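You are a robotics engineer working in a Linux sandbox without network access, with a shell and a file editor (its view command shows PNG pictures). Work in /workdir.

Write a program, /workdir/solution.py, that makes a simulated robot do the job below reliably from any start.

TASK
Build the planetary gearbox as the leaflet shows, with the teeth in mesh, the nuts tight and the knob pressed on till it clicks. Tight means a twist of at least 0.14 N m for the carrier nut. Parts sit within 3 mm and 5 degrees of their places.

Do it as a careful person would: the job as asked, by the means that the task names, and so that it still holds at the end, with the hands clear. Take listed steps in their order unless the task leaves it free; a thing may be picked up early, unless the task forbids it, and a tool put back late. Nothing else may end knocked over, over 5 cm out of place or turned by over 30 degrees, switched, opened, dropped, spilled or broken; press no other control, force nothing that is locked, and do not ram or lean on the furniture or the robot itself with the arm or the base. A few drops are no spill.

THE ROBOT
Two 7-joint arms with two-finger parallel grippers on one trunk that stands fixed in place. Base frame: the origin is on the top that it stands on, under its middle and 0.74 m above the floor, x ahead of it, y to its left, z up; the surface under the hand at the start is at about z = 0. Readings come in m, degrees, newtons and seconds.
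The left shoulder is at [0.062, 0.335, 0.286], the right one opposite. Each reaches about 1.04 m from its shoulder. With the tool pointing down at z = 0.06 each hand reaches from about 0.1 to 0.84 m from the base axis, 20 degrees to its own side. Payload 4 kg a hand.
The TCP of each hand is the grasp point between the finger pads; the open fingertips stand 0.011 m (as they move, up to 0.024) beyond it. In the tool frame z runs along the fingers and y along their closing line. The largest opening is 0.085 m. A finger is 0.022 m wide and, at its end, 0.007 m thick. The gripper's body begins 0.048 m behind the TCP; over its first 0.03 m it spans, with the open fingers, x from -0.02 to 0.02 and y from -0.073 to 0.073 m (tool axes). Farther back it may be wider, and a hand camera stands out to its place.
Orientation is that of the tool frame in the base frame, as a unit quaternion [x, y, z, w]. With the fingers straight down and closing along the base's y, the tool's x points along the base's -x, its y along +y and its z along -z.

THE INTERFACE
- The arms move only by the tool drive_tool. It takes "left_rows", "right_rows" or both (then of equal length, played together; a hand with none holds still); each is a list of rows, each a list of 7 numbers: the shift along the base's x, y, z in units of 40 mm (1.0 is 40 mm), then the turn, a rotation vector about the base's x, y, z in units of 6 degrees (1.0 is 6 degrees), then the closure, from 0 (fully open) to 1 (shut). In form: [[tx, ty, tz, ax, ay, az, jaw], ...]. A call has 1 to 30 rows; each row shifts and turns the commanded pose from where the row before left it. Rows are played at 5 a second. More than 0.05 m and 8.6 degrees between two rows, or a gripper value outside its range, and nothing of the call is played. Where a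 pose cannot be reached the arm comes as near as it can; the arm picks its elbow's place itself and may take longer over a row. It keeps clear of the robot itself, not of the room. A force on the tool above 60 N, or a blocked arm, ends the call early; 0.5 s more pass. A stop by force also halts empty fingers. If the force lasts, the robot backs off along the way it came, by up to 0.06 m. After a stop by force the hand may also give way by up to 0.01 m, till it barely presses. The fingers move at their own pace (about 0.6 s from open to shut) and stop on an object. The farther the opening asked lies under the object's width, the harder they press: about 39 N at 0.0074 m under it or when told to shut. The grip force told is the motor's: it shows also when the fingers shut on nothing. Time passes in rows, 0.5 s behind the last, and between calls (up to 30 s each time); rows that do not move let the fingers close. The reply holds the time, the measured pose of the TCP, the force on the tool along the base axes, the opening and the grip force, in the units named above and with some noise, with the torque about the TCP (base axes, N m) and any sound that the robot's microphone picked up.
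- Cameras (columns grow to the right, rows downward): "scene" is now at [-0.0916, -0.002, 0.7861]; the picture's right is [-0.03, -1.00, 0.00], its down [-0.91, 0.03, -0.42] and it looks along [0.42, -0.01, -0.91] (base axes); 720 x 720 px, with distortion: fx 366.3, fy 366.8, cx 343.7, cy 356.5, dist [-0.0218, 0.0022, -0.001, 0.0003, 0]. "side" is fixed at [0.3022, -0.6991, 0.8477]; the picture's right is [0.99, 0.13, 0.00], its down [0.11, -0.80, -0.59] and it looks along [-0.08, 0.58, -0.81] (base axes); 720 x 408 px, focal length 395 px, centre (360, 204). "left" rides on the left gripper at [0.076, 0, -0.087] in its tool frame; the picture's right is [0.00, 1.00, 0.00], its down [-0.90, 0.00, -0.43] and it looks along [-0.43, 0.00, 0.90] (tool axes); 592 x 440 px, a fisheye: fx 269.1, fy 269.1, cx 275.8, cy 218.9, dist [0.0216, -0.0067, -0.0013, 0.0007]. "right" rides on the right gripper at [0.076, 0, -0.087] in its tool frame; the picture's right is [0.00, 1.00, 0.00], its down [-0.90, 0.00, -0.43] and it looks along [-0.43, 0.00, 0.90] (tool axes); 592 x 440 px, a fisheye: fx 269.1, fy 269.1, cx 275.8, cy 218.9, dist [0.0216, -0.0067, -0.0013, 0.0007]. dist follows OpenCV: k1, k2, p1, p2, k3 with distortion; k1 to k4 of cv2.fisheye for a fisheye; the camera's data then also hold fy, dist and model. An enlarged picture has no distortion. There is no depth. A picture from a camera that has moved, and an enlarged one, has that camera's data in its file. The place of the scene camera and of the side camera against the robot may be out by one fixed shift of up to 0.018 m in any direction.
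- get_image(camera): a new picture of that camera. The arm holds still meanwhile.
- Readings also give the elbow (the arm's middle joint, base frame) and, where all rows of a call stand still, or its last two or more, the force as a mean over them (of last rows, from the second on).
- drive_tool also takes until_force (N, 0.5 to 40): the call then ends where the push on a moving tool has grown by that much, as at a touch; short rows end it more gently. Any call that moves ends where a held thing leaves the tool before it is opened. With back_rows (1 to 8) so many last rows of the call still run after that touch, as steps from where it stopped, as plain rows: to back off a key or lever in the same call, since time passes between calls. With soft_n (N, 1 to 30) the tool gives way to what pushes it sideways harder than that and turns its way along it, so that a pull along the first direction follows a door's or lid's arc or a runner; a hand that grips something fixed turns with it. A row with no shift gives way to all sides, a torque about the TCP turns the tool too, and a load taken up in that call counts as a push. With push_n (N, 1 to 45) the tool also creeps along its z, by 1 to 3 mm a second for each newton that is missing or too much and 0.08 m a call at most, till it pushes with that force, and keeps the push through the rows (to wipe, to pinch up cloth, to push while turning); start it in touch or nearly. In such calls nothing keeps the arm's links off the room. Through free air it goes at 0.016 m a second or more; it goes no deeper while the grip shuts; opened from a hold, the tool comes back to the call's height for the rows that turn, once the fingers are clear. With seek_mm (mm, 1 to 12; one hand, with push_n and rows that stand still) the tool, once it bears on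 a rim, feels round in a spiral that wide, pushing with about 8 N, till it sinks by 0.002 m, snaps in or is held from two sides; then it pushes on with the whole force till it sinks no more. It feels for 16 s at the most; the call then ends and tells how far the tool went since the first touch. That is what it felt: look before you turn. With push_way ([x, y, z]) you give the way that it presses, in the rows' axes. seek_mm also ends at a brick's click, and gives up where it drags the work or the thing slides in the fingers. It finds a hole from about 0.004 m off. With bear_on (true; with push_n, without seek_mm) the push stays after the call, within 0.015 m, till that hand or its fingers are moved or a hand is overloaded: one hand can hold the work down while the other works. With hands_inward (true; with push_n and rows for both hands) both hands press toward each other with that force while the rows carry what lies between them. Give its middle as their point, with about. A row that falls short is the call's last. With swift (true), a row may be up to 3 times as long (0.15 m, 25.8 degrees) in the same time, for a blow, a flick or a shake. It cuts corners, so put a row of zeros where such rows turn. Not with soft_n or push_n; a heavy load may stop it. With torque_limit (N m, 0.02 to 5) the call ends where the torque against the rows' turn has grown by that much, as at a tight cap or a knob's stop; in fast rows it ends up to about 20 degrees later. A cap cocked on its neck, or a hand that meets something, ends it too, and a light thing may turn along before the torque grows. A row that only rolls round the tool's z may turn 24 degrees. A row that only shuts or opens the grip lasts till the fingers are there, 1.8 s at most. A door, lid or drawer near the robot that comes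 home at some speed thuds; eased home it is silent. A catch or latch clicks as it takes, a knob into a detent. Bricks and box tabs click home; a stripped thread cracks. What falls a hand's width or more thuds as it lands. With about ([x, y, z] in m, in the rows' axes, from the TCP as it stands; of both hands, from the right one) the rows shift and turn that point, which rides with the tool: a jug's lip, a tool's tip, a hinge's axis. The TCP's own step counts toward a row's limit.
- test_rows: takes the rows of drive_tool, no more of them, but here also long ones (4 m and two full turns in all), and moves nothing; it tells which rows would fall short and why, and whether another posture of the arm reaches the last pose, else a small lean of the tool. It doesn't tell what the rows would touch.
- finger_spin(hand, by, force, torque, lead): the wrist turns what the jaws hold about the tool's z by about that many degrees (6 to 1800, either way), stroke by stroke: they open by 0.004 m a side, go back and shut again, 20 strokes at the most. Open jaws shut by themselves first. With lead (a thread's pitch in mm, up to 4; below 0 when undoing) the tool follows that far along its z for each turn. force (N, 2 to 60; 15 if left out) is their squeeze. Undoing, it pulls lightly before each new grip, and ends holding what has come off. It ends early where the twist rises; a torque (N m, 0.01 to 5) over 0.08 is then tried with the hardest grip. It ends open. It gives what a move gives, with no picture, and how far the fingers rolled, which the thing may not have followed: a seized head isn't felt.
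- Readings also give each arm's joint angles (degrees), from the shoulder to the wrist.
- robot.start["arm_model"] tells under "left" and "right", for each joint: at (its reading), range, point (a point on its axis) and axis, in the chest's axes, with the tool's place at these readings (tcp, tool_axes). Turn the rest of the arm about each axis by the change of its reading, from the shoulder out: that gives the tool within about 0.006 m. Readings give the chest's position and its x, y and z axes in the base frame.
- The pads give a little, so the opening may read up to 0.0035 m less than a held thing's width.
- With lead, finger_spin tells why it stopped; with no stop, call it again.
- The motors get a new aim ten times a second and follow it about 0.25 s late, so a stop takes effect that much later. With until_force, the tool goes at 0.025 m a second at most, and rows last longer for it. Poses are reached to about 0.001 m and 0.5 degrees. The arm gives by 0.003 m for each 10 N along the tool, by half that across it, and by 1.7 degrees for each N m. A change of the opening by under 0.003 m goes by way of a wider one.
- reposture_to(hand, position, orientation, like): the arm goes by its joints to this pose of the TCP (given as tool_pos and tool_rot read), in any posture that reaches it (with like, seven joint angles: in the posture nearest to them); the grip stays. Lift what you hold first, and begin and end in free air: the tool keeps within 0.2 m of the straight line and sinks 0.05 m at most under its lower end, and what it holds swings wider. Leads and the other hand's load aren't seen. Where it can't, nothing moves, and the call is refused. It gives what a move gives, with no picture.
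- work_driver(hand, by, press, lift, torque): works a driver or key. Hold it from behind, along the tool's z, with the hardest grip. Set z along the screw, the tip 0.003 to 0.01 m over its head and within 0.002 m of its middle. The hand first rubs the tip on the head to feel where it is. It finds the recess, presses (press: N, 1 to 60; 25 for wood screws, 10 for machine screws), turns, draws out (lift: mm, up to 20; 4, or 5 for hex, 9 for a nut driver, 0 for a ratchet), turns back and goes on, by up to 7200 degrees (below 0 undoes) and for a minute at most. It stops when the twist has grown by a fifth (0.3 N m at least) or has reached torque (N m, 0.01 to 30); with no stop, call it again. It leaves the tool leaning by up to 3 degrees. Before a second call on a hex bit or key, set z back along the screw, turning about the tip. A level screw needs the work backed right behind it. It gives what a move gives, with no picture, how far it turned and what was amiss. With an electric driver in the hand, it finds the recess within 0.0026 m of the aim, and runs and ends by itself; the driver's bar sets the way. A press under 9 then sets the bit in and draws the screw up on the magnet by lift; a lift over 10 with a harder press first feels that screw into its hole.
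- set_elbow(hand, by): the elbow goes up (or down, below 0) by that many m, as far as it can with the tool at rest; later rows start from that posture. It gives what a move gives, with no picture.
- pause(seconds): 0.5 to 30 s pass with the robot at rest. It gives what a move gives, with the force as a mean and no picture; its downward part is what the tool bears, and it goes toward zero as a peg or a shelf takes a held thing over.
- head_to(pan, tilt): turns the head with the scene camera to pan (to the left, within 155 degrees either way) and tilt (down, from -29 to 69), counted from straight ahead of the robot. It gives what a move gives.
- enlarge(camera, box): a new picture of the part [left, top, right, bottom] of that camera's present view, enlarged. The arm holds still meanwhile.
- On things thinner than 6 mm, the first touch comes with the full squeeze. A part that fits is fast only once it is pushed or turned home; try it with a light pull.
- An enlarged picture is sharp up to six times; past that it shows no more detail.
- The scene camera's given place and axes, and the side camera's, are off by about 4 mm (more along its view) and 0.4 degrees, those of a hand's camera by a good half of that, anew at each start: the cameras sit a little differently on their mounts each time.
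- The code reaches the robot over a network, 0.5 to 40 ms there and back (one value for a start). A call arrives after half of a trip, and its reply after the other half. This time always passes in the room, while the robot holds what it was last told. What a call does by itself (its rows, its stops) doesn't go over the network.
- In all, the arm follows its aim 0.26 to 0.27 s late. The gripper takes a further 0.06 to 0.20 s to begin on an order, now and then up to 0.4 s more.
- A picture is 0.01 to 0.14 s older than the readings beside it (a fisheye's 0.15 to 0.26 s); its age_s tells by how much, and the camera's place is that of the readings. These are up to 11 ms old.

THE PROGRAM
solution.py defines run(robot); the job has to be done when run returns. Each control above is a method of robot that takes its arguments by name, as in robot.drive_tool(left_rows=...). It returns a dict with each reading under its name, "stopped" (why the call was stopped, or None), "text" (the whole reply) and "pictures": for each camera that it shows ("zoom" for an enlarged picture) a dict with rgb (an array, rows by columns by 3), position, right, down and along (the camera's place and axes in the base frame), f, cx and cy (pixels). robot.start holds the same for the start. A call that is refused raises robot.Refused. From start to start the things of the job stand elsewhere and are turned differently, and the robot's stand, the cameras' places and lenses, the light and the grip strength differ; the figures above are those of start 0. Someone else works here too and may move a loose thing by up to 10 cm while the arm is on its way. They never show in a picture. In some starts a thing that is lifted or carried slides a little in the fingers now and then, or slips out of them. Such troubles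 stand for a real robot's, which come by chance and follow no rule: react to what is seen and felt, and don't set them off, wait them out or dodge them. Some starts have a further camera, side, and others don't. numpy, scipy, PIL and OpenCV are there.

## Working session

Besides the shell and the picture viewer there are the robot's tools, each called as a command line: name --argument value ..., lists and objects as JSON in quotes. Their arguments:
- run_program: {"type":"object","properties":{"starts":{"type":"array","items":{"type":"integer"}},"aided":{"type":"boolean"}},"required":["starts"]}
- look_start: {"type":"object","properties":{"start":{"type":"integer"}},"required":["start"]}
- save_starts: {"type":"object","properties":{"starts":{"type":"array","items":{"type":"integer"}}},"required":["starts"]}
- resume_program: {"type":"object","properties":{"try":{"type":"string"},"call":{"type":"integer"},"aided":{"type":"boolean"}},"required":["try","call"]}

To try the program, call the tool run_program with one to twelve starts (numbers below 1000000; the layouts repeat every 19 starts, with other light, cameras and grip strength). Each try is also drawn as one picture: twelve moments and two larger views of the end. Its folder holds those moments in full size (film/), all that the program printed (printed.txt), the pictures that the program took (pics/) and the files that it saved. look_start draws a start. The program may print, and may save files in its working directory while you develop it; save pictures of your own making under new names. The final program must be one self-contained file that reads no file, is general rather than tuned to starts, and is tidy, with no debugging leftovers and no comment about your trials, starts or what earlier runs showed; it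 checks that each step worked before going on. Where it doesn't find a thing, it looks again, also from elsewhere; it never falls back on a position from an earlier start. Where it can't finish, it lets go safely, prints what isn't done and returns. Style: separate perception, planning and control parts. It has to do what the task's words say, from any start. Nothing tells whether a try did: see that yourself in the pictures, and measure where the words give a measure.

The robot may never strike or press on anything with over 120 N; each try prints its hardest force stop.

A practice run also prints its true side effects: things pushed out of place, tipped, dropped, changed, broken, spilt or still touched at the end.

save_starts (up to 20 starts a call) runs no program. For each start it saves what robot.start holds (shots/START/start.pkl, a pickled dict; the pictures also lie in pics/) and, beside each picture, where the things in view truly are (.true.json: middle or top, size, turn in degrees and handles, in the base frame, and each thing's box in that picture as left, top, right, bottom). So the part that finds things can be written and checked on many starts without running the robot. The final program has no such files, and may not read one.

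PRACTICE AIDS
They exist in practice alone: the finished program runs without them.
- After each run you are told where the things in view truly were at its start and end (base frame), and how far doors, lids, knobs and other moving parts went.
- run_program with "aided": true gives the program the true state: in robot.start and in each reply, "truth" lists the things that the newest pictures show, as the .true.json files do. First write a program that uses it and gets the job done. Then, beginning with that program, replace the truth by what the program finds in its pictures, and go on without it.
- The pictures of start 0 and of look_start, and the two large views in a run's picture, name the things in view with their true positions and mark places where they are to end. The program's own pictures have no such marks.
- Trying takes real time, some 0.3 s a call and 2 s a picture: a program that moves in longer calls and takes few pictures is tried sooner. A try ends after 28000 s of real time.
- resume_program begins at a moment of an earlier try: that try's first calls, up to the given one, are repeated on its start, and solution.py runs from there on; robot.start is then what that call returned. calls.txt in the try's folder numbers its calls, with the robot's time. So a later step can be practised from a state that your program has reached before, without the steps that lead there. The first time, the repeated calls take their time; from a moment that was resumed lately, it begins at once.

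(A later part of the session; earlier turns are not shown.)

run_program --starts '[23,25,24,35,26,32,33,36,29,30,31,34]' --aided true

```text
start 23: the program ran to its end; ended at 405 s after 354 calls; force stops 0; side effects: none; picture: runs/023_start23/film.png
truly, at the start (base frame, m): gearbox base middle [0.292, -0.102, 0.03], turned -92.0 degrees; ring gear middle [0.205, 0.093, 0.008], turned -145.0 degrees; ball bearing middle [0.285, -0.227, 0.016], turned -90.0 degrees; ball bearing middle [0.285, -0.271, 0.016], turned -90.0 degrees; ball bearing middle [0.285, -0.315, 0.016], turned -90.0 degrees; ball bearing middle [0.285, -0.359, 0.016], turned -90.0 degrees; ball bearing middle [0.285, -0.403, 0.016], turned -90.0 degrees; sun gear middle [0.376, 0.151, 0.024], turned -140.0 degrees; planet gear middle [0.444, 0.257, 0.011], turned 18.0 degrees; planet gear middle [0.181, 0.313, 0.011], turned -53.0 degrees; planet gear middle [0.439, 0.013, 0.011], turned -174.0 degrees; planet carrier middle [0.434, -0.259, 0.006], turned -159.0 degrees; carrier nut middle [0.316, -0.485, 0.007], turned 110.0 degrees; carrier nut middle [0.133, -0.316, 0.007], turned -178.0 degrees; carrier nut middle [0.268, -0.477, 0.007], turned -72.0 degrees; drive knob middle [0.494, -0.417, 0.009], turned -152.0 degrees
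truly, at the end (base frame, m): gearbox base middle [0.292, -0.102, 0.03], turned -92.0 degrees; ring gear middle [0.205, 0.093, 0.008], turned -145.0 degrees; ball bearing middle [0.285, -0.227, 0.016], turned -90.0 degrees; ball bearing middle [0.285, -0.271, 0.016], turned -90.0 degrees; ball bearing middle [0.285, -0.315, 0.016], turned -90.0 degrees; ball bearing middle [0.285, -0.359, 0.016], turned -90.0 degrees; ball bearing middle [0.285, -0.403, 0.016], turned -90.0 degrees; sun gear middle [0.376, 0.151, 0.024], turned -140.0 degrees; planet gear middle [0.444, 0.257, 0.011], turned 18.0 degrees; planet gear middle [0.181, 0.313, 0.011], turned -53.0 degrees; planet gear middle [0.439, 0.013, 0.011], turned -174.0 degrees; planet carrier middle [0.434, -0.259, 0.006], turned -159.0 degrees; carrier nut middle [0.316, -0.485, 0.007], turned 110.0 degrees; carrier nut middle [0.133, -0.316, 0.007], turned -178.0 degrees; carrier nut middle [0.268, -0.477, 0.007], turned -72.0 degrees; drive knob middle [0.494, -0.417, 0.009], turned -152.0 degrees
[64] Trying again: the left arm has no free way
[112] Trying again: the left arm has no free way
[161] Trying again: the left arm has no free way
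[209] Trying again: the left arm has no free way
[257] Trying again: the left arm has no free way
[306] Trying again: the left arm has no free way
[355] Trying again: the left arm has no free way
[405] Giving up: the left arm has no free way. Not done: ring gear in the rim, bearing on the stub, bearing on pin 1, bearing on pin 2, bearing on pin 3, sun gear on its bearing, planet gear on pin 1, planet gear on pin 2, planet gear on pin 3, carrier on the pins, nut on pin 1, nut on pin 2, nut on pin 3, bearing in the carrier, knob on the shaft
wall 448 cpu 115 MB 340

start 25: the program crashed; ended at 104 s after 63 calls; force stops 0; side effects: none; picture: runs/023_start25/film.png
truly, at the start (base frame, m): gearbox base middle [0.28, 0.148, 0.03], turned -135.0 degrees; ring gear middle [0.346, 0.343, 0.008], turned 110.0 degrees; ball bearing middle [0.188, 0.023, 0.016], turned -135.0 degrees; ball bearing middle [0.157, -0.008, 0.016], turned -135.0 degrees; ball bearing middle [0.126, -0.039, 0.016], turned -135.0 degrees; ball bearing middle [0.095, -0.07, 0.016], turned -135.0 degrees; ball bearing middle [0.064, -0.102, 0.016], turned -135.0 degrees; sun gear middle [0.419, 0.219, 0.024], turned 86.0 degrees; planet gear middle [0.48, 0.43, 0.011], turned -28.0 degrees; planet gear middle [0.48, 0.259, 0.011], turned -48.0 degrees; planet gear middle [0.36, 0.02, 0.011], turned -87.0 degrees; planet carrier middle [0.275, -0.05, 0.006], turned -127.0 degrees; carrier nut middle [0.148, 0.179, 0.007], turned 76.0 degrees; carrier nut middle [-0.102, 0.074, 0.007], turned -74.0 degrees; carrier nut middle [0.089, -0.178, 0.007], turned -20.0 degrees; drive knob middle [0.307, -0.201, 0.009], turned 129.0 degrees
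truly, at the end (base frame, m): gearbox base middle [0.28, 0.148, 0.03], turned -135.0 degrees; ring gear middle [0.28, 0.148, 0.022], turned 80.0 degrees; ball bearing middle [0.188, 0.023, 0.016], turned -135.0 degrees; ball bearing middle [0.157, -0.008, 0.016], turned -135.0 degrees; ball bearing middle [0.126, -0.039, 0.016], turned -135.0 degrees; ball bearing middle [0.095, -0.07, 0.016], turned -135.0 degrees; ball bearing middle [0.064, -0.102, 0.016], turned -135.0 degrees; sun gear middle [0.419, 0.219, 0.024], turned 86.0 degrees; planet gear middle [0.48, 0.43, 0.011], turned -28.0 degrees; planet gear middle [0.48, 0.259, 0.011], turned -48.0 degrees; planet gear middle [0.36, 0.02, 0.011], turned -87.0 degrees; planet carrier middle [0.275, -0.05, 0.006], turned -127.0 degrees; carrier nut middle [0.148, 0.179, 0.007], turned 76.0 degrees; carrier nut middle [-0.102, 0.074, 0.007], turned -74.0 degrees; carrier nut middle [0.089, -0.178, 0.007], turned -20.0 degrees; drive knob middle [0.307, -0.201, 0.009], turned 129.0 degrees
Traceback (most recent call last):
  File "solution.py", line 1748, in run
    try: _run0(robot)
         ~~~~~^^^^^^^
  File "solution.py", line 1671, in run
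    Job(robot).run()
    ~~~~~~~~~~~~~~^^
  File "solution.py", line 1321, in run
    self.retry(self.build, seat)
    ~~~~~~~~~~^^^^^^^^^^^^^^^^^^
  File "solution.py", line 1329, in retry
    return step(*arguments)
  File "solution.py", line 1737, in g
    x = f(self, *a, **k)
  File "solution.py", line 1563, in build
    thing = self.inspect(seat)
  File "solution.py", line 1662, in inspect
    thing = locate_on_seat(self.eyes.close_up(arm, np.vstack(bulk), 0.01), seat, self.scene.base)
  File "solution.py", line 623, in locate_on_seat
    thing = locate_part(view, seated, 0.003, heights)
TypeError: locate_part() takes 3 positional arguments but 4 were given

start 24: the program crashed; ended at 85 s after 47 calls; force stops 0; side effects: none; picture: runs/023_start24/film.png
truly, at the start (base frame, m): gearbox base middle [0.346, 0.203, 0.03], turned -91.0 degrees; ring gear middle [0.197, 0.392, 0.008], turned 174.0 degrees; ball bearing middle [0.283, 0.067, 0.016], turned -123.0 degrees; ball bearing middle [0.259, 0.03, 0.016], turned -123.0 degrees; ball bearing middle [0.235, -0.007, 0.016], turned -123.0 degrees; ball bearing middle [0.211, -0.044, 0.016], turned -123.0 degrees; ball bearing middle [0.187, -0.08, 0.016], turned -123.0 degrees; sun gear middle [0.478, 0.078, 0.024], turned 23.0 degrees; planet gear middle [0.372, 0.649, 0.011], turned -52.0 degrees; planet gear middle [0.425, 0.467, 0.011], turned -44.0 degrees; planet gear middle [0.076, 0.444, 0.011], turned -66.0 degrees; planet carrier middle [0.378, 0.049, 0.006], turned -64.0 degrees; carrier nut middle [0.475, -0.192, 0.007], turned 79.0 degrees; carrier nut middle [0.457, -0.017, 0.007], turned 83.0 degrees; carrier nut middle [0.357, -0.081, 0.007], turned -156.0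 degrees; drive knob middle [0.468, 0.334, 0.009], turned 38.0 degrees
truly, at the end (base frame, m): gearbox base middle [0.346, 0.203, 0.03], turned -91.0 degrees; ring gear middle [0.347, 0.203, 0.022], turned 158.0 degrees; ball bearing middle [0.283, 0.067, 0.016], turned -123.0 degrees; ball bearing middle [0.259, 0.03, 0.016], turned -123.0 degrees; ball bearing middle [0.235, -0.007, 0.016], turned -123.0 degrees; ball bearing middle [0.211, -0.044, 0.016], turned -123.0 degrees; ball bearing middle [0.187, -0.08, 0.016], turned -123.0 degrees; sun gear middle [0.478, 0.078, 0.024], turned 23.0 degrees; planet gear middle [0.372, 0.649, 0.011], turned -52.0 degrees; planet gear middle [0.425, 0.467, 0.011], turned -44.0 degrees; planet gear middle [0.076, 0.444, 0.011], turned -66.0 degrees; planet carrier middle [0.378, 0.049, 0.006], turned -64.0 degrees; carrier nut middle [0.475, -0.192, 0.007], turned 79.0 degrees; carrier nut middle [0.457, -0.017, 0.007], turned 83.0 degrees; carrier nut middle [0.357, -0.081, 0.007], turned -156.0 degrees; drive knob middle [0.468, 0.334, 0.009], turned 38.0 degrees
Traceback (most recent call last):
  File "solution.py", line 1748, in run
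    try: _run0(robot)
         ~~~~~^^^^^^^
  File "solution.py", line 1671, in run
    Job(robot).run()
    ~~~~~~~~~~~~~~^^
  File "solution.py", line 1321, in run
    self.retry(self.build, seat)
    ~~~~~~~~~~^^^^^^^^^^^^^^^^^^
  File "solution.py", line 1329, in retry
    return step(*arguments)
  File "solution.py", line 1737, in g
    x = f(self, *a, **k)
  File "solution.py", line 1563, in build
    thing = self.inspect(seat)
  File "solution.py", line 1662, in inspect
    thing = locate_on_seat(self.eyes.close_up(arm, np.vstack(bulk), 0.01), seat, self.scene.base)
  File "solution.py", line 623, in locate_on_seat
    thing = locate_part(view, seated, 0.003, heights)
TypeError: locate_part() takes 3 positional arguments but 4 were given

start 35: the program crashed; ended at 84 s after 48 calls; force stops 0; side effects: none; picture: runs/023_start35/film.png
truly, at the start (base frame, m): gearbox base middle [0.179, -0.004, 0.03], turned -86.0 degrees; ring gear middle [0.052, 0.163, 0.008], turned 179.0 degrees; ball bearing middle [0.195, -0.142, 0.016], turned -90.0 degrees; ball bearing middle [0.195, -0.186, 0.016], turned -90.0 degrees; ball bearing middle [0.196, -0.23, 0.016], turned -90.0 degrees; ball bearing middle [0.196, -0.274, 0.016], turned -90.0 degrees; ball bearing middle [0.196, -0.318, 0.016], turned -90.0 degrees; sun gear middle [0.206, 0.154, 0.024], turned 75.0 degrees; planet gear middle [0.195, 0.28, 0.011], turned -169.0 degrees; planet gear middle [0.274, 0.225, 0.011], turned -167.0 degrees; planet gear middle [0.266, 0.308, 0.011], turned -118.0 degrees; planet carrier middle [0.326, -0.091, 0.006], turned -98.0 degrees; carrier nut middle [0.276, -0.283, 0.007], turned -46.0 degrees; carrier nut middle [0.274, -0.163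, 0.007], turned -63.0 degrees; carrier nut middle [0.181, -0.396, 0.007], turned 18.0 degrees; drive knob middle [0.12, -0.174, 0.009], turned 26.0 degrees
truly, at the end (base frame, m): gearbox base middle [0.179, -0.004, 0.03], turned -86.0 degrees; ring gear middle [0.18, -0.004, 0.022], turned 138.0 degrees; ball bearing middle [0.195, -0.142, 0.016], turned -90.0 degrees; ball bearing middle [0.195, -0.186, 0.016], turned -90.0 degrees; ball bearing middle [0.196, -0.23, 0.016], turned -90.0 degrees; ball bearing middle [0.196, -0.274, 0.016], turned -90.0 degrees; ball bearing middle [0.196, -0.318, 0.016], turned -90.0 degrees; sun gear middle [0.206, 0.154, 0.024], turned 75.0 degrees; planet gear middle [0.195, 0.28, 0.011], turned -169.0 degrees; planet gear middle [0.274, 0.225, 0.011], turned -167.0 degrees; planet gear middle [0.266, 0.308, 0.011], turned -118.0 degrees; planet carrier middle [0.326, -0.091, 0.006], turned -98.0 degrees; carrier nut middle [0.276, -0.283, 0.007], turned -46.0 degrees; carrier nut middle [0.274, -0.163, 0.007], turned -63.0 degrees; carrier nut middle [0.181, -0.396, 0.007], turned 18.0 degrees; drive knob middle [0.12, -0.174, 0.009], turned 26.0 degrees
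Traceback (most recent call last):
  File "solution.py", line 1748, in run
    try: _run0(robot)
         ~~~~~^^^^^^^
  File "solution.py", line 1671, in run
    Job(robot).run()
    ~~~~~~~~~~~~~~^^
  File "solution.py", line 1321, in run
    self.retry(self.build, seat)
    ~~~~~~~~~~^^^^^^^^^^^^^^^^^^
  File "solution.py", line 1329, in retry
    return step(*arguments)
  File "solution.py", line 1737, in g
    x = f(self, *a, **k)
  File "solution.py", line 1563, in build
    thing = self.inspect(seat)
  File "solution.py", line 1662, in inspect
    thing = locate_on_seat(self.eyes.close_up(arm, np.vstack(bulk), 0.01), seat, self.scene.base)
  File "solution.py", line 623, in locate_on_seat
    thing = locate_part(view, seated, 0.003, heights)
TypeError: locate_part() takes 3 positional arguments but 4 were given

start 26: the program crashed; ended at 134 s after 70 calls; force stops 0; side effects: none; picture: runs/023_start26/film.png
truly, at the start (base frame, m): gearbox base middle [0.282, 0.208, 0.03], turned -91.0 degrees; ring gear middle [0.228, 0.429, 0.008], turned -88.0 degrees; ball bearing middle [0.285, 0.045, 0.016], turned -94.0 degrees; ball bearing middle [0.283, 0.002, 0.016], turned -94.0 degrees; ball bearing middle [0.28, -0.042, 0.016], turned -94.0 degrees; ball bearing middle [0.277, -0.086, 0.016], turned -94.0 degrees; ball bearing middle [0.274, -0.13, 0.016], turned -94.0 degrees; sun gear middle [0.35, 0.408, 0.024], turned -65.0 degrees; planet gear middle [0.456, 0.396, 0.011], turned -13.0 degrees; planet gear middle [0.125, 0.558, 0.011], turned 95.0 degrees; planet gear middle [0.416, 0.157, 0.011], turned 44.0 degrees; planet carrier middle [0.448, 0.051, 0.006], turned -92.0 degrees; carrier nut middle [0.37, 0.088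, 0.007], turned -24.0 degrees; carrier nut middle [0.22, 0.058, 0.007], turned -166.0 degrees; carrier nut middle [0.478, -0.101, 0.007], turned -175.0 degrees; drive knob middle [0.376, -0.055, 0.009], turned 156.0 degrees
truly, at the end (base frame, m): gearbox base middle [0.282, 0.208, 0.03], turned -91.0 degrees; ring gear middle [0.281, 0.209, 0.022], turned -24.0 degrees; ball bearing middle [0.285, 0.045, 0.016], turned -94.0 degrees; ball bearing middle [0.283, 0.002, 0.016], turned -94.0 degrees; ball bearing middle [0.28, -0.042, 0.016], turned -94.0 degrees; ball bearing middle [0.277, -0.086, 0.016], turned -94.0 degrees; ball bearing middle [0.274, -0.13, 0.016], turned -94.0 degrees; sun gear middle [0.35, 0.408, 0.024], turned -65.0 degrees; planet gear middle [0.456, 0.396, 0.011], turned -13.0 degrees; planet gear middle [0.125, 0.558, 0.011], turned 95.0 degrees; planet gear middle [0.416, 0.157, 0.011], turned 44.0 degrees; planet carrier middle [0.448, 0.051, 0.006], turned -92.0 degrees; carrier nut middle [0.37, 0.088, 0.007], turned -24.0 degrees; carrier nut middle [0.22, 0.058, 0.007], turned -166.0 degrees; carrier nut middle [0.478, -0.101, 0.007], turned -175.0 degrees; drive knob middle [0.376, -0.055, 0.009], turned 156.0 degrees
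Traceback (most recent call last):
  File "solution.py", line 1748, in run
    try: _run0(robot)
         ~~~~~^^^^^^^
  File "solution.py", line 1671, in run
    Job(robot).run()
    ~~~~~~~~~~~~~~^^
  File "solution.py", line 1321, in run
    self.retry(self.build, seat)
    ~~~~~~~~~~^^^^^^^^^^^^^^^^^^
  File "solution.py", line 1329, in retry
    return step(*arguments)
  File "solution.py", line 1737, in g
    x = f(self, *a, **k)
  File "solution.py", line 1563, in build
    thing = self.inspect(seat)
  File "solution.py", line 1662, in inspect
    thing = locate_on_seat(self.eyes.close_up(arm, np.vstack(bulk), 0.01), seat, self.scene.base)
  File "solution.py", line 623, in locate_on_seat
    thing = locate_part(view, seated, 0.003, heights)
TypeError: locate_part() takes 3 positional arguments but 4 were given

start 32: the program crashed; ended at 100 s after 58 calls; force stops 0; side effects: none; picture: runs/023_start32/film.png
truly, at the start (base frame, m): gearbox base middle [0.238, 0.075, 0.03], turned 101.0 degrees; ring gear middle [0.298, 0.302, 0.008], turned 89.0 degrees; ball bearing middle [0.269, -0.093, 0.016], turned -94.0 degrees; ball bearing middle [0.266, -0.137, 0.016], turned -94.0 degrees; ball bearing middle [0.264, -0.181, 0.016], turned -94.0 degrees; ball bearing middle [0.261, -0.225, 0.016], turned -94.0 degrees; ball bearing middle [0.258, -0.269, 0.016], turned -94.0 degrees; sun gear middle [0.275, 0.429, 0.024], turned 72.0 degrees; planet gear middle [0.123, 0.248, 0.011], turned 3.0 degrees; planet gear middle [0.17, 0.376, 0.011], turned -75.0 degrees; planet gear middle [0.423, 0.219, 0.011], turned -76.0 degrees; planet carrier middle [0.396, 0.012, 0.006], turned 2.0 degrees; carrier nut middle [0.412, -0.146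, 0.007], turned -154.0 degrees; carrier nut middle [0.447, -0.28, 0.007], turned -21.0 degrees; carrier nut middle [0.051, -0.2, 0.007], turned 180.0 degrees; drive knob middle [0.329, -0.288, 0.009], turned 91.0 degrees
truly, at the end (base frame, m): gearbox base middle [0.238, 0.075, 0.03], turned 101.0 degrees; ring gear middle [0.238, 0.075, 0.022], turned 58.0 degrees; ball bearing middle [0.269, -0.093, 0.016], turned -94.0 degrees; ball bearing middle [0.266, -0.137, 0.016], turned -94.0 degrees; ball bearing middle [0.264, -0.181, 0.016], turned -94.0 degrees; ball bearing middle [0.261, -0.225, 0.016], turned -94.0 degrees; ball bearing middle [0.258, -0.269, 0.016], turned -94.0 degrees; sun gear middle [0.275, 0.429, 0.024], turned 72.0 degrees; planet gear middle [0.123, 0.248, 0.011], turned 3.0 degrees; planet gear middle [0.17, 0.376, 0.011], turned -75.0 degrees; planet gear middle [0.423, 0.219, 0.011], turned -76.0 degrees; planet carrier middle [0.396, 0.012, 0.006], turned 2.0 degrees; carrier nut middle [0.412, -0.146, 0.007], turned -154.0 degrees; carrier nut middle [0.447, -0.28, 0.007], turned -21.0 degrees; carrier nut middle [0.051, -0.2, 0.007], turned 180.0 degrees; drive knob middle [0.329, -0.288, 0.009], turned 91.0 degrees
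[69] Trying again: the ring gear slipped out of the fingers
Traceback (most recent call last):
  File "solution.py", line 1748, in run
    try: _run0(robot)
         ~~~~~^^^^^^^
  File "solution.py", line 1671, in run
    Job(robot).run()
    ~~~~~~~~~~~~~~^^
  File "solution.py", line 1321, in run
    self.retry(self.build, seat)
    ~~~~~~~~~~^^^^^^^^^^^^^^^^^^
  File "solution.py", line 1329, in retry
    return step(*arguments)
  File "solution.py", line 1737, in g
    x = f(self, *a, **k)
  File "solution.py", line 1563, in build
    thing = self.inspect(seat)
  File "solution.py", line 1662, in inspect
    thing = locate_on_seat(self.eyes.close_up(arm, np.vstack(bulk), 0.01), seat, self.scene.base)
  File "solution.py", line 623, in locate_on_seat
    thing = locate_part(view, seated, 0.003, heights)
TypeError: locate_part() takes 3 positional arguments but 4 were given

start 33: the program crashed; ended at 80 s after 46 calls; force stops 0; side effects: none; picture: runs/023_start33/film.png
truly, at the start (base frame, m): gearbox base middle [0.225, -0.049, 0.03], turned 178.0 degrees; ring gear middle [0.115, 0.174, 0.008], turned -116.0 degrees; ball bearing middle [0.229, -0.203, 0.016], turned -87.0 degrees; ball bearing middle [0.231, -0.247, 0.016], turned -87.0 degrees; ball bearing middle [0.233, -0.291, 0.016], turned -87.0 degrees; ball bearing middle [0.235, -0.335, 0.016], turned -87.0 degrees; ball bearing middle [0.237, -0.379, 0.016], turned -87.0 degrees; sun gear middle [0.312, 0.21, 0.024], turned -78.0 degrees; planet gear middle [0.277, 0.141, 0.011], turned 165.0 degrees; planet gear middle [0.403, -0.103, 0.011], turned -10.0 degrees; planet gear middle [0.398, 0.102, 0.011], turned 20.0 degrees; planet carrier middle [0.397, -0.186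, 0.006], turned -171.0 degrees; carrier nut middle [0.355, -0.336, 0.007], turned -2.0 degrees; carrier nut middle [0.167, -0.335, 0.007], turned -20.0 degrees; carrier nut middle [0.357, -0.466, 0.007], turned -146.0 degrees; drive knob middle [0.359, -0.278, 0.009], turned -137.0 degrees
truly, at the end (base frame, m): gearbox base middle [0.225, -0.049, 0.03], turned 178.0 degrees; ring gear middle [0.225, -0.05, 0.022], turned -132.0 degrees; ball bearing middle [0.229, -0.203, 0.016], turned -87.0 degrees; ball bearing middle [0.231, -0.247, 0.016], turned -87.0 degrees; ball bearing middle [0.233, -0.291, 0.016], turned -87.0 degrees; ball bearing middle [0.235, -0.335, 0.016], turned -87.0 degrees; ball bearing middle [0.237, -0.379, 0.016], turned -87.0 degrees; sun gear middle [0.312, 0.21, 0.024], turned -78.0 degrees; planet gear middle [0.277, 0.141, 0.011], turned 165.0 degrees; planet gear middle [0.403, -0.103, 0.011], turned -10.0 degrees; planet gear middle [0.398, 0.102, 0.011], turned 20.0 degrees; planet carrier middle [0.397, -0.186, 0.006], turned -171.0 degrees; carrier nut middle [0.355, -0.336, 0.007], turned -2.0 degrees; carrier nut middle [0.167, -0.335, 0.007], turned -20.0 degrees; carrier nut middle [0.357, -0.466, 0.007], turned -146.0 degrees; drive knob middle [0.359, -0.278, 0.009], turned -137.0 degrees
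Traceback (most recent call last):
  File "solution.py", line 1748, in run
    try: _run0(robot)
         ~~~~~^^^^^^^
  File "solution.py", line 1671, in run
    Job(robot).run()
    ~~~~~~~~~~~~~~^^
  File "solution.py", line 1321, in run
    self.retry(self.build, seat)
    ~~~~~~~~~~^^^^^^^^^^^^^^^^^^
  File "solution.py", line 1329, in retry
    return step(*arguments)
  File "solution.py", line 1737, in g
    x = f(self, *a, **k)
  File "solution.py", line 1563, in build
    thing = self.inspect(seat)
  File "solution.py", line 1662, in inspect
    thing = locate_on_seat(self.eyes.close_up(arm, np.vstack(bulk), 0.01), seat, self.scene.base)
  File "solution.py", line 623, in locate_on_seat
    thing = locate_part(view, seated, 0.003, heights)
TypeError: locate_part() takes 3 positional arguments but 4 were given

start 36: the program crashed; ended at 83 s after 46 calls; force stops 0; side effects: none; picture: runs/023_start36/film.png
truly, at the start (base frame, m): gearbox base middle [0.254, -0.009, 0.03], turned 84.0 degrees; ring gear middle [0.237, 0.19, 0.008], turned -152.0 degrees; ball bearing middle [0.325, -0.177, 0.016], turned -102.0 degrees; ball bearing middle [0.315, -0.22, 0.016], turned -102.0 degrees; ball bearing middle [0.306, -0.263, 0.016], turned -102.0 degrees; ball bearing middle [0.297, -0.306, 0.016], turned -102.0 degrees; ball bearing middle [0.288, -0.349, 0.016], turned -102.0 degrees; sun gear middle [0.405, 0.079, 0.024], turned -79.0 degrees; planet gear middle [0.367, 0.27, 0.011], turned -10.0 degrees; planet gear middle [0.179, 0.36, 0.011], turned -157.0 degrees; planet gear middle [0.482, 0.091, 0.011], turned -130.0 degrees; planet carrier middle [0.414, -0.023, 0.006], turned -163.0 degrees; carrier nut middle [0.595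, -0.223, 0.007], turned -69.0 degrees; carrier nut middle [0.512, -0.314, 0.007], turned -147.0 degrees; carrier nut middle [0.441, -0.261, 0.007], turned -119.0 degrees; drive knob middle [0.165, -0.285, 0.009], turned -177.0 degrees
truly, at the end (base frame, m): gearbox base middle [0.254, -0.009, 0.03], turned 84.0 degrees; ring gear middle [0.254, -0.008, 0.022], turned 155.0 degrees; ball bearing middle [0.325, -0.177, 0.016], turned -102.0 degrees; ball bearing middle [0.315, -0.22, 0.016], turned -102.0 degrees; ball bearing middle [0.306, -0.263, 0.016], turned -102.0 degrees; ball bearing middle [0.297, -0.306, 0.016], turned -102.0 degrees; ball bearing middle [0.288, -0.349, 0.016], turned -102.0 degrees; sun gear middle [0.405, 0.079, 0.024], turned -79.0 degrees; planet gear middle [0.367, 0.27, 0.011], turned -10.0 degrees; planet gear middle [0.179, 0.36, 0.011], turned -157.0 degrees; planet gear middle [0.482, 0.091, 0.011], turned -130.0 degrees; planet carrier middle [0.414, -0.023, 0.006], turned -163.0 degrees; carrier nut middle [0.595, -0.223, 0.007], turned -69.0 degrees; carrier nut middle [0.512, -0.314, 0.007], turned -147.0 degrees; carrier nut middle [0.441, -0.261, 0.007], turned -119.0 degrees; drive knob middle [0.165, -0.285, 0.009], turned -177.0 degrees
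Traceback (most recent call last):
  File "solution.py", line 1748, in run
    try: _run0(robot)
         ~~~~~^^^^^^^
  File "solution.py", line 1671, in run
    Job(robot).run()
    ~~~~~~~~~~~~~~^^
  File "solution.py", line 1321, in run
    self.retry(self.build, seat)
    ~~~~~~~~~~^^^^^^^^^^^^^^^^^^
  File "solution.py", line 1329, in retry
    return step(*arguments)
  File "solution.py", line 1737, in g
    x = f(self, *a, **k)
  File "solution.py", line 1563, in build
    thing = self.inspect(seat)
  File "solution.py", line 1662, in inspect
    thing = locate_on_seat(self.eyes.close_up(arm, np.vstack(bulk), 0.01), seat, self.scene.base)
  File "solution.py", line 623, in locate_on_seat
    thing = locate_part(view, seated, 0.003, heights)
TypeError: locate_part() takes 3 positional arguments but 4 were given

start 29: the program crashed; ended at 159 s after 81 calls; force stops 0; side effects: none; picture: runs/023_start29/film.png
truly, at the start (base frame, m): gearbox base middle [0.282, 0.141, 0.03], turned -81.0 degrees; ring gear middle [0.256, 0.433, 0.008], turned 79.0 degrees; ball bearing middle [0.309, -0.01, 0.016], turned -107.0 degrees; ball bearing middle [0.296, -0.052, 0.016], turned -107.0 degrees; ball bearing middle [0.284, -0.094, 0.016], turned -107.0 degrees; ball bearing middle [0.271, -0.136, 0.016], turned -107.0 degrees; ball bearing middle [0.259, -0.179, 0.016], turned -107.0 degrees; sun gear middle [0.392, 0.306, 0.024], turned -7.0 degrees; planet gear middle [0.108, 0.178, 0.011], turned -142.0 degrees; planet gear middle [0.398, 0.428, 0.011], turned -161.0 degrees; planet gear middle [0.463, 0.244, 0.011], turned 65.0 degrees; planet carrier middle [0.44, 0.036, 0.006], turned 82.0 degrees; carrier nut middle [0.484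, 0.185, 0.007], turned 117.0 degrees; carrier nut middle [0.39, -0.131, 0.007], turned 4.0 degrees; carrier nut middle [0.455, -0.131, 0.007], turned -71.0 degrees; drive knob middle [0.19, -0.257, 0.009], turned 56.0 degrees
truly, at the end (base frame, m): gearbox base middle [0.282, 0.141, 0.03], turned -81.0 degrees; ring gear middle [0.282, 0.141, 0.022], turned 105.0 degrees; ball bearing middle [0.309, -0.01, 0.016], turned -107.0 degrees; ball bearing middle [0.296, -0.052, 0.016], turned -107.0 degrees; ball bearing middle [0.284, -0.094, 0.016], turned -107.0 degrees; ball bearing middle [0.271, -0.136, 0.016], turned -107.0 degrees; ball bearing middle [0.259, -0.179, 0.016], turned -107.0 degrees; sun gear middle [0.392, 0.306, 0.024], turned -7.0 degrees; planet gear middle [0.108, 0.178, 0.011], turned -142.0 degrees; planet gear middle [0.398, 0.428, 0.011], turned -161.0 degrees; planet gear middle [0.463, 0.244, 0.011], turned 65.0 degrees; planet carrier middle [0.44, 0.036, 0.006], turned 82.0 degrees; carrier nut middle [0.484, 0.185, 0.007], turned 117.0 degrees; carrier nut middle [0.39, -0.131, 0.007], turned 4.0 degrees; carrier nut middle [0.455, -0.131, 0.007], turned -71.0 degrees; drive knob middle [0.19, -0.257, 0.009], turned 56.0 degrees
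[56] Trying again: the ring gear needs another grasp
Traceback (most recent call last):
  File "solution.py", line 1748, in run
    try: _run0(robot)
         ~~~~~^^^^^^^
  File "solution.py", line 1671, in run
    Job(robot).run()
    ~~~~~~~~~~~~~~^^
  File "solution.py", line 1321, in run
    self.retry(self.build, seat)
    ~~~~~~~~~~^^^^^^^^^^^^^^^^^^
  File "solution.py", line 1329, in retry
    return step(*arguments)
  File "solution.py", line 1737, in g
    x = f(self, *a, **k)
  File "solution.py", line 1563, in build
    thing = self.inspect(seat)
  File "solution.py", line 1662, in inspect
    thing = locate_on_seat(self.eyes.close_up(arm, np.vstack(bulk), 0.01), seat, self.scene.base)
  File "solution.py", line 623, in locate_on_seat
    thing = locate_part(view, seated, 0.003, heights)
TypeError: locate_part() takes 3 positional arguments but 4 were given

start 30: the program crashed; ended at 125 s after 65 calls; force stops 0; side effects: none; picture: runs/023_start30/film.png
truly, at the start (base frame, m): gearbox base middle [0.32, 0.205, 0.03], turned 5.0 degrees; ring gear middle [0.228, 0.447, 0.008], turned -151.0 degrees; ball bearing middle [0.306, 0.08, 0.016], turned -79.0 degrees; ball bearing middle [0.314, 0.037, 0.016], turned -79.0 degrees; ball bearing middle [0.322, -0.006, 0.016], turned -79.0 degrees; ball bearing middle [0.33, -0.05, 0.016], turned -79.0 degrees; ball bearing middle [0.339, -0.093, 0.016], turned -79.0 degrees; sun gear middle [0.136, 0.226, 0.024], turned -90.0 degrees; planet gear middle [0.369, 0.378, 0.011], turned -66.0 degrees; planet gear middle [0.519, 0.503, 0.011], turned -105.0 degrees; planet gear middle [0.459, 0.287, 0.011], turned -50.0 degrees; planet carrier middle [0.461, 0.092, 0.006],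 turned 93.0 degrees; carrier nut middle [0.068, 0.105, 0.007], turned 1.0 degrees; carrier nut middle [0.398, -0.086, 0.007], turned -64.0 degrees; carrier nut middle [0.221, -0.136, 0.007], turned 130.0 degrees; drive knob middle [0.414, -0.011, 0.009], turned 65.0 degrees
truly, at the end (base frame, m): gearbox base middle [0.32, 0.205, 0.03], turned 5.0 degrees; ring gear middle [0.32, 0.206, 0.022], turned -84.0 degrees; ball bearing middle [0.306, 0.08, 0.016], turned -79.0 degrees; ball bearing middle [0.314, 0.037, 0.016], turned -79.0 degrees; ball bearing middle [0.322, -0.006, 0.016], turned -79.0 degrees; ball bearing middle [0.33, -0.05, 0.016], turned -79.0 degrees; ball bearing middle [0.339, -0.093, 0.016], turned -79.0 degrees; sun gear middle [0.136, 0.226, 0.024], turned -90.0 degrees; planet gear middle [0.369, 0.378, 0.011], turned -66.0 degrees; planet gear middle [0.519, 0.503, 0.011], turned -105.0 degrees; planet gear middle [0.459, 0.287, 0.011], turned -50.0 degrees; planet carrier middle [0.461, 0.092, 0.006], turned 93.0 degrees; carrier nut middle [0.068, 0.105, 0.007], turned 1.0 degrees; carrier nut middle [0.398, -0.086, 0.007], turned -64.0 degrees; carrier nut middle [0.221, -0.136, 0.007], turned 130.0 degrees; drive knob middle [0.414, -0.011, 0.009], turned 65.0 degrees
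Traceback (most recent call last):
  File "solution.py", line 1748, in run
    try: _run0(robot)
         ~~~~~^^^^^^^
  File "solution.py", line 1671, in run
    Job(robot).run()
    ~~~~~~~~~~~~~~^^
  File "solution.py", line 1321, in run
    self.retry(self.build, seat)
    ~~~~~~~~~~^^^^^^^^^^^^^^^^^^
  File "solution.py", line 1329, in retry
    return step(*arguments)
  File "solution.py", line 1737, in g
    x = f(self, *a, **k)
  File "solution.py", line 1563, in build
    thing = self.inspect(seat)
  File "solution.py", line 1662, in inspect
    thing = locate_on_seat(self.eyes.close_up(arm, np.vstack(bulk), 0.01), seat, self.scene.base)
  File "solution.py", line 623, in locate_on_seat
    thing = locate_part(view, seated, 0.003, heights)
TypeError: locate_part() takes 3 positional arguments but 4 were given

start 31: the program crashed; ended at 83 s after 47 calls; force stops 0; side effects: none; picture: runs/023_start31/film.png
truly, at the start (base frame, m): gearbox base middle [0.232, 0.123, 0.03], turned -88.0 degrees; ring gear middle [0.248, 0.295, 0.008], turned -82.0 degrees; ball bearing middle [0.268, -0.011, 0.016], turned -97.0 degrees; ball bearing middle [0.263, -0.055, 0.016], turned -97.0 degrees; ball bearing middle [0.258, -0.099, 0.016], turned -97.0 degrees; ball bearing middle [0.253, -0.143, 0.016], turned -97.0 degrees; ball bearing middle [0.248, -0.186, 0.016], turned -97.0 degrees; sun gear middle [0.422, 0.051, 0.024], turned 151.0 degrees; planet gear middle [0.36, 0.284, 0.011], turned 96.0 degrees; planet gear middle [0.379, 0.415, 0.011], turned -177.0 degrees; planet gear middle [0.226, 0.424, 0.011], turned 73.0 degrees; planet carrier middle [0.114, -0.177, 0.006], turned -171.0 degrees; carrier nut middle [0.497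, -0.16, 0.007], turned -43.0 degrees; carrier nut middle [0.424, -0.054, 0.007], turned 105.0 degrees; carrier nut middle [0.157, -0.025, 0.007], turned 58.0 degrees; drive knob middle [0.37, -0.021, 0.009], turned -172.0 degrees
truly, at the end (base frame, m): gearbox base middle [0.232, 0.123, 0.03], turned -88.0 degrees; ring gear middle [0.233, 0.123, 0.022], turned -124.0 degrees; ball bearing middle [0.268, -0.011, 0.016], turned -97.0 degrees; ball bearing middle [0.263, -0.055, 0.016], turned -97.0 degrees; ball bearing middle [0.258, -0.099, 0.016], turned -97.0 degrees; ball bearing middle [0.253, -0.143, 0.016], turned -97.0 degrees; ball bearing middle [0.248, -0.186, 0.016], turned -97.0 degrees; sun gear middle [0.422, 0.051, 0.024], turned 151.0 degrees; planet gear middle [0.36, 0.284, 0.011], turned 96.0 degrees; planet gear middle [0.379, 0.415, 0.011], turned -177.0 degrees; planet gear middle [0.226, 0.424, 0.011], turned 73.0 degrees; planet carrier middle [0.114, -0.177, 0.006], turned -171.0 degrees; carrier nut middle [0.497, -0.16, 0.007], turned -43.0 degrees; carrier nut middle [0.424, -0.054, 0.007], turned 105.0 degrees; carrier nut middle [0.157, -0.025, 0.007], turned 58.0 degrees; drive knob middle [0.37, -0.021, 0.009], turned -172.0 degrees
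Traceback (most recent call last):
  File "solution.py", line 1748, in run
    try: _run0(robot)
         ~~~~~^^^^^^^
  File "solution.py", line 1671, in run
    Job(robot).run()
    ~~~~~~~~~~~~~~^^
  File "solution.py", line 1321, in run
    self.retry(self.build, seat)
    ~~~~~~~~~~^^^^^^^^^^^^^^^^^^
  File "solution.py", line 1329, in retry
    return step(*arguments)
  File "solution.py", line 1737, in g
    x = f(self, *a, **k)
  File "solution.py", line 1563, in build
    thing = self.inspect(seat)
  File "solution.py", line 1662, in inspect
    thing = locate_on_seat(self.eyes.close_up(arm, np.vstack(bulk), 0.01), seat, self.scene.base)
  File "solution.py", line 623, in locate_on_seat
    thing = locate_part(view, seated, 0.003, heights)
TypeError: locate_part() takes 3 positional arguments but 4 were given

start 34: the program crashed; ended at 85 s after 47 calls; force stops 0; side effects: none; picture: runs/023_start34/film.png
truly, at the start (base frame, m): gearbox base middle [0.297, 0.216, 0.03], turned -88.0 degrees; ring gear middle [0.237, 0.396, 0.008], turned 174.0 degrees; ball bearing middle [0.311, 0.074, 0.016], turned -75.0 degrees; ball bearing middle [0.322, 0.032, 0.016], turned -75.0 degrees; ball bearing middle [0.334, -0.011, 0.016], turned -75.0 degrees; ball bearing middle [0.345, -0.053, 0.016], turned -75.0 degrees; ball bearing middle [0.356, -0.096, 0.016], turned -75.0 degrees; sun gear middle [0.451, 0.326, 0.024], turned -98.0 degrees; planet gear middle [0.322, 0.522, 0.011], turned 42.0 degrees; planet gear middle [0.496, 0.529, 0.011], turned -126.0 degrees; planet gear middle [0.435, 0.254, 0.011], turned 41.0 degrees; planet carrier middle [0.159, 0.023, 0.006], turned -29.0 degrees; carrier nut middle [0.442, -0.178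, 0.007], turned 16.0 degrees; carrier nut middle [0.39, -0.183, 0.007], turned 106.0 degrees; carrier nut middle [0.31, -0.174, 0.007], turned -17.0 degrees; drive knob middle [0.447, 0.067, 0.009], turned -176.0 degrees
truly, at the end (base frame, m): gearbox base middle [0.297, 0.216, 0.03], turned -88.0 degrees; ring gear middle [0.298, 0.216, 0.022], turned 176.0 degrees; ball bearing middle [0.311, 0.074, 0.016], turned -75.0 degrees; ball bearing middle [0.322, 0.032, 0.016], turned -75.0 degrees; ball bearing middle [0.334, -0.011, 0.016], turned -75.0 degrees; ball bearing middle [0.345, -0.053, 0.016], turned -75.0 degrees; ball bearing middle [0.356, -0.096, 0.016], turned -75.0 degrees; sun gear middle [0.451, 0.326, 0.024], turned -98.0 degrees; planet gear middle [0.322, 0.522, 0.011], turned 42.0 degrees; planet gear middle [0.496, 0.529, 0.011], turned -126.0 degrees; planet gear middle [0.435, 0.254, 0.011], turned 41.0 degrees; planet carrier middle [0.159, 0.023, 0.006], turned -29.0 degrees; carrier nut middle [0.442, -0.178, 0.007], turned 16.0 degrees; carrier nut middle [0.39, -0.183, 0.007], turned 106.0 degrees; carrier nut middle [0.31, -0.174, 0.007], turned -17.0 degrees; drive knob middle [0.447, 0.067, 0.009], turned -176.0 degrees
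Traceback (most recent call last):
  File "solution.py", line 1748, in run
    try: _run0(robot)
         ~~~~~^^^^^^^
  File "solution.py", line 1671, in run
    Job(robot).run()
    ~~~~~~~~~~~~~~^^
  File "solution.py", line 1321, in run
    self.retry(self.build, seat)
    ~~~~~~~~~~^^^^^^^^^^^^^^^^^^
  File "solution.py", line 1329, in retry
    return step(*arguments)
  File "solution.py", line 1737, in g
    x = f(self, *a, **k)
  File "solution.py", line 1563, in build
    thing = self.inspect(seat)
  File "solution.py", line 1662, in inspect
    thing = locate_on_seat(self.eyes.close_up(arm, np.vstack(bulk), 0.01), seat, self.scene.base)
  File "solution.py", line 623, in locate_on_seat
    thing = locate_part(view, seated, 0.003, heights)
TypeError: locate_part() takes 3 positional arguments but 4 were given
```

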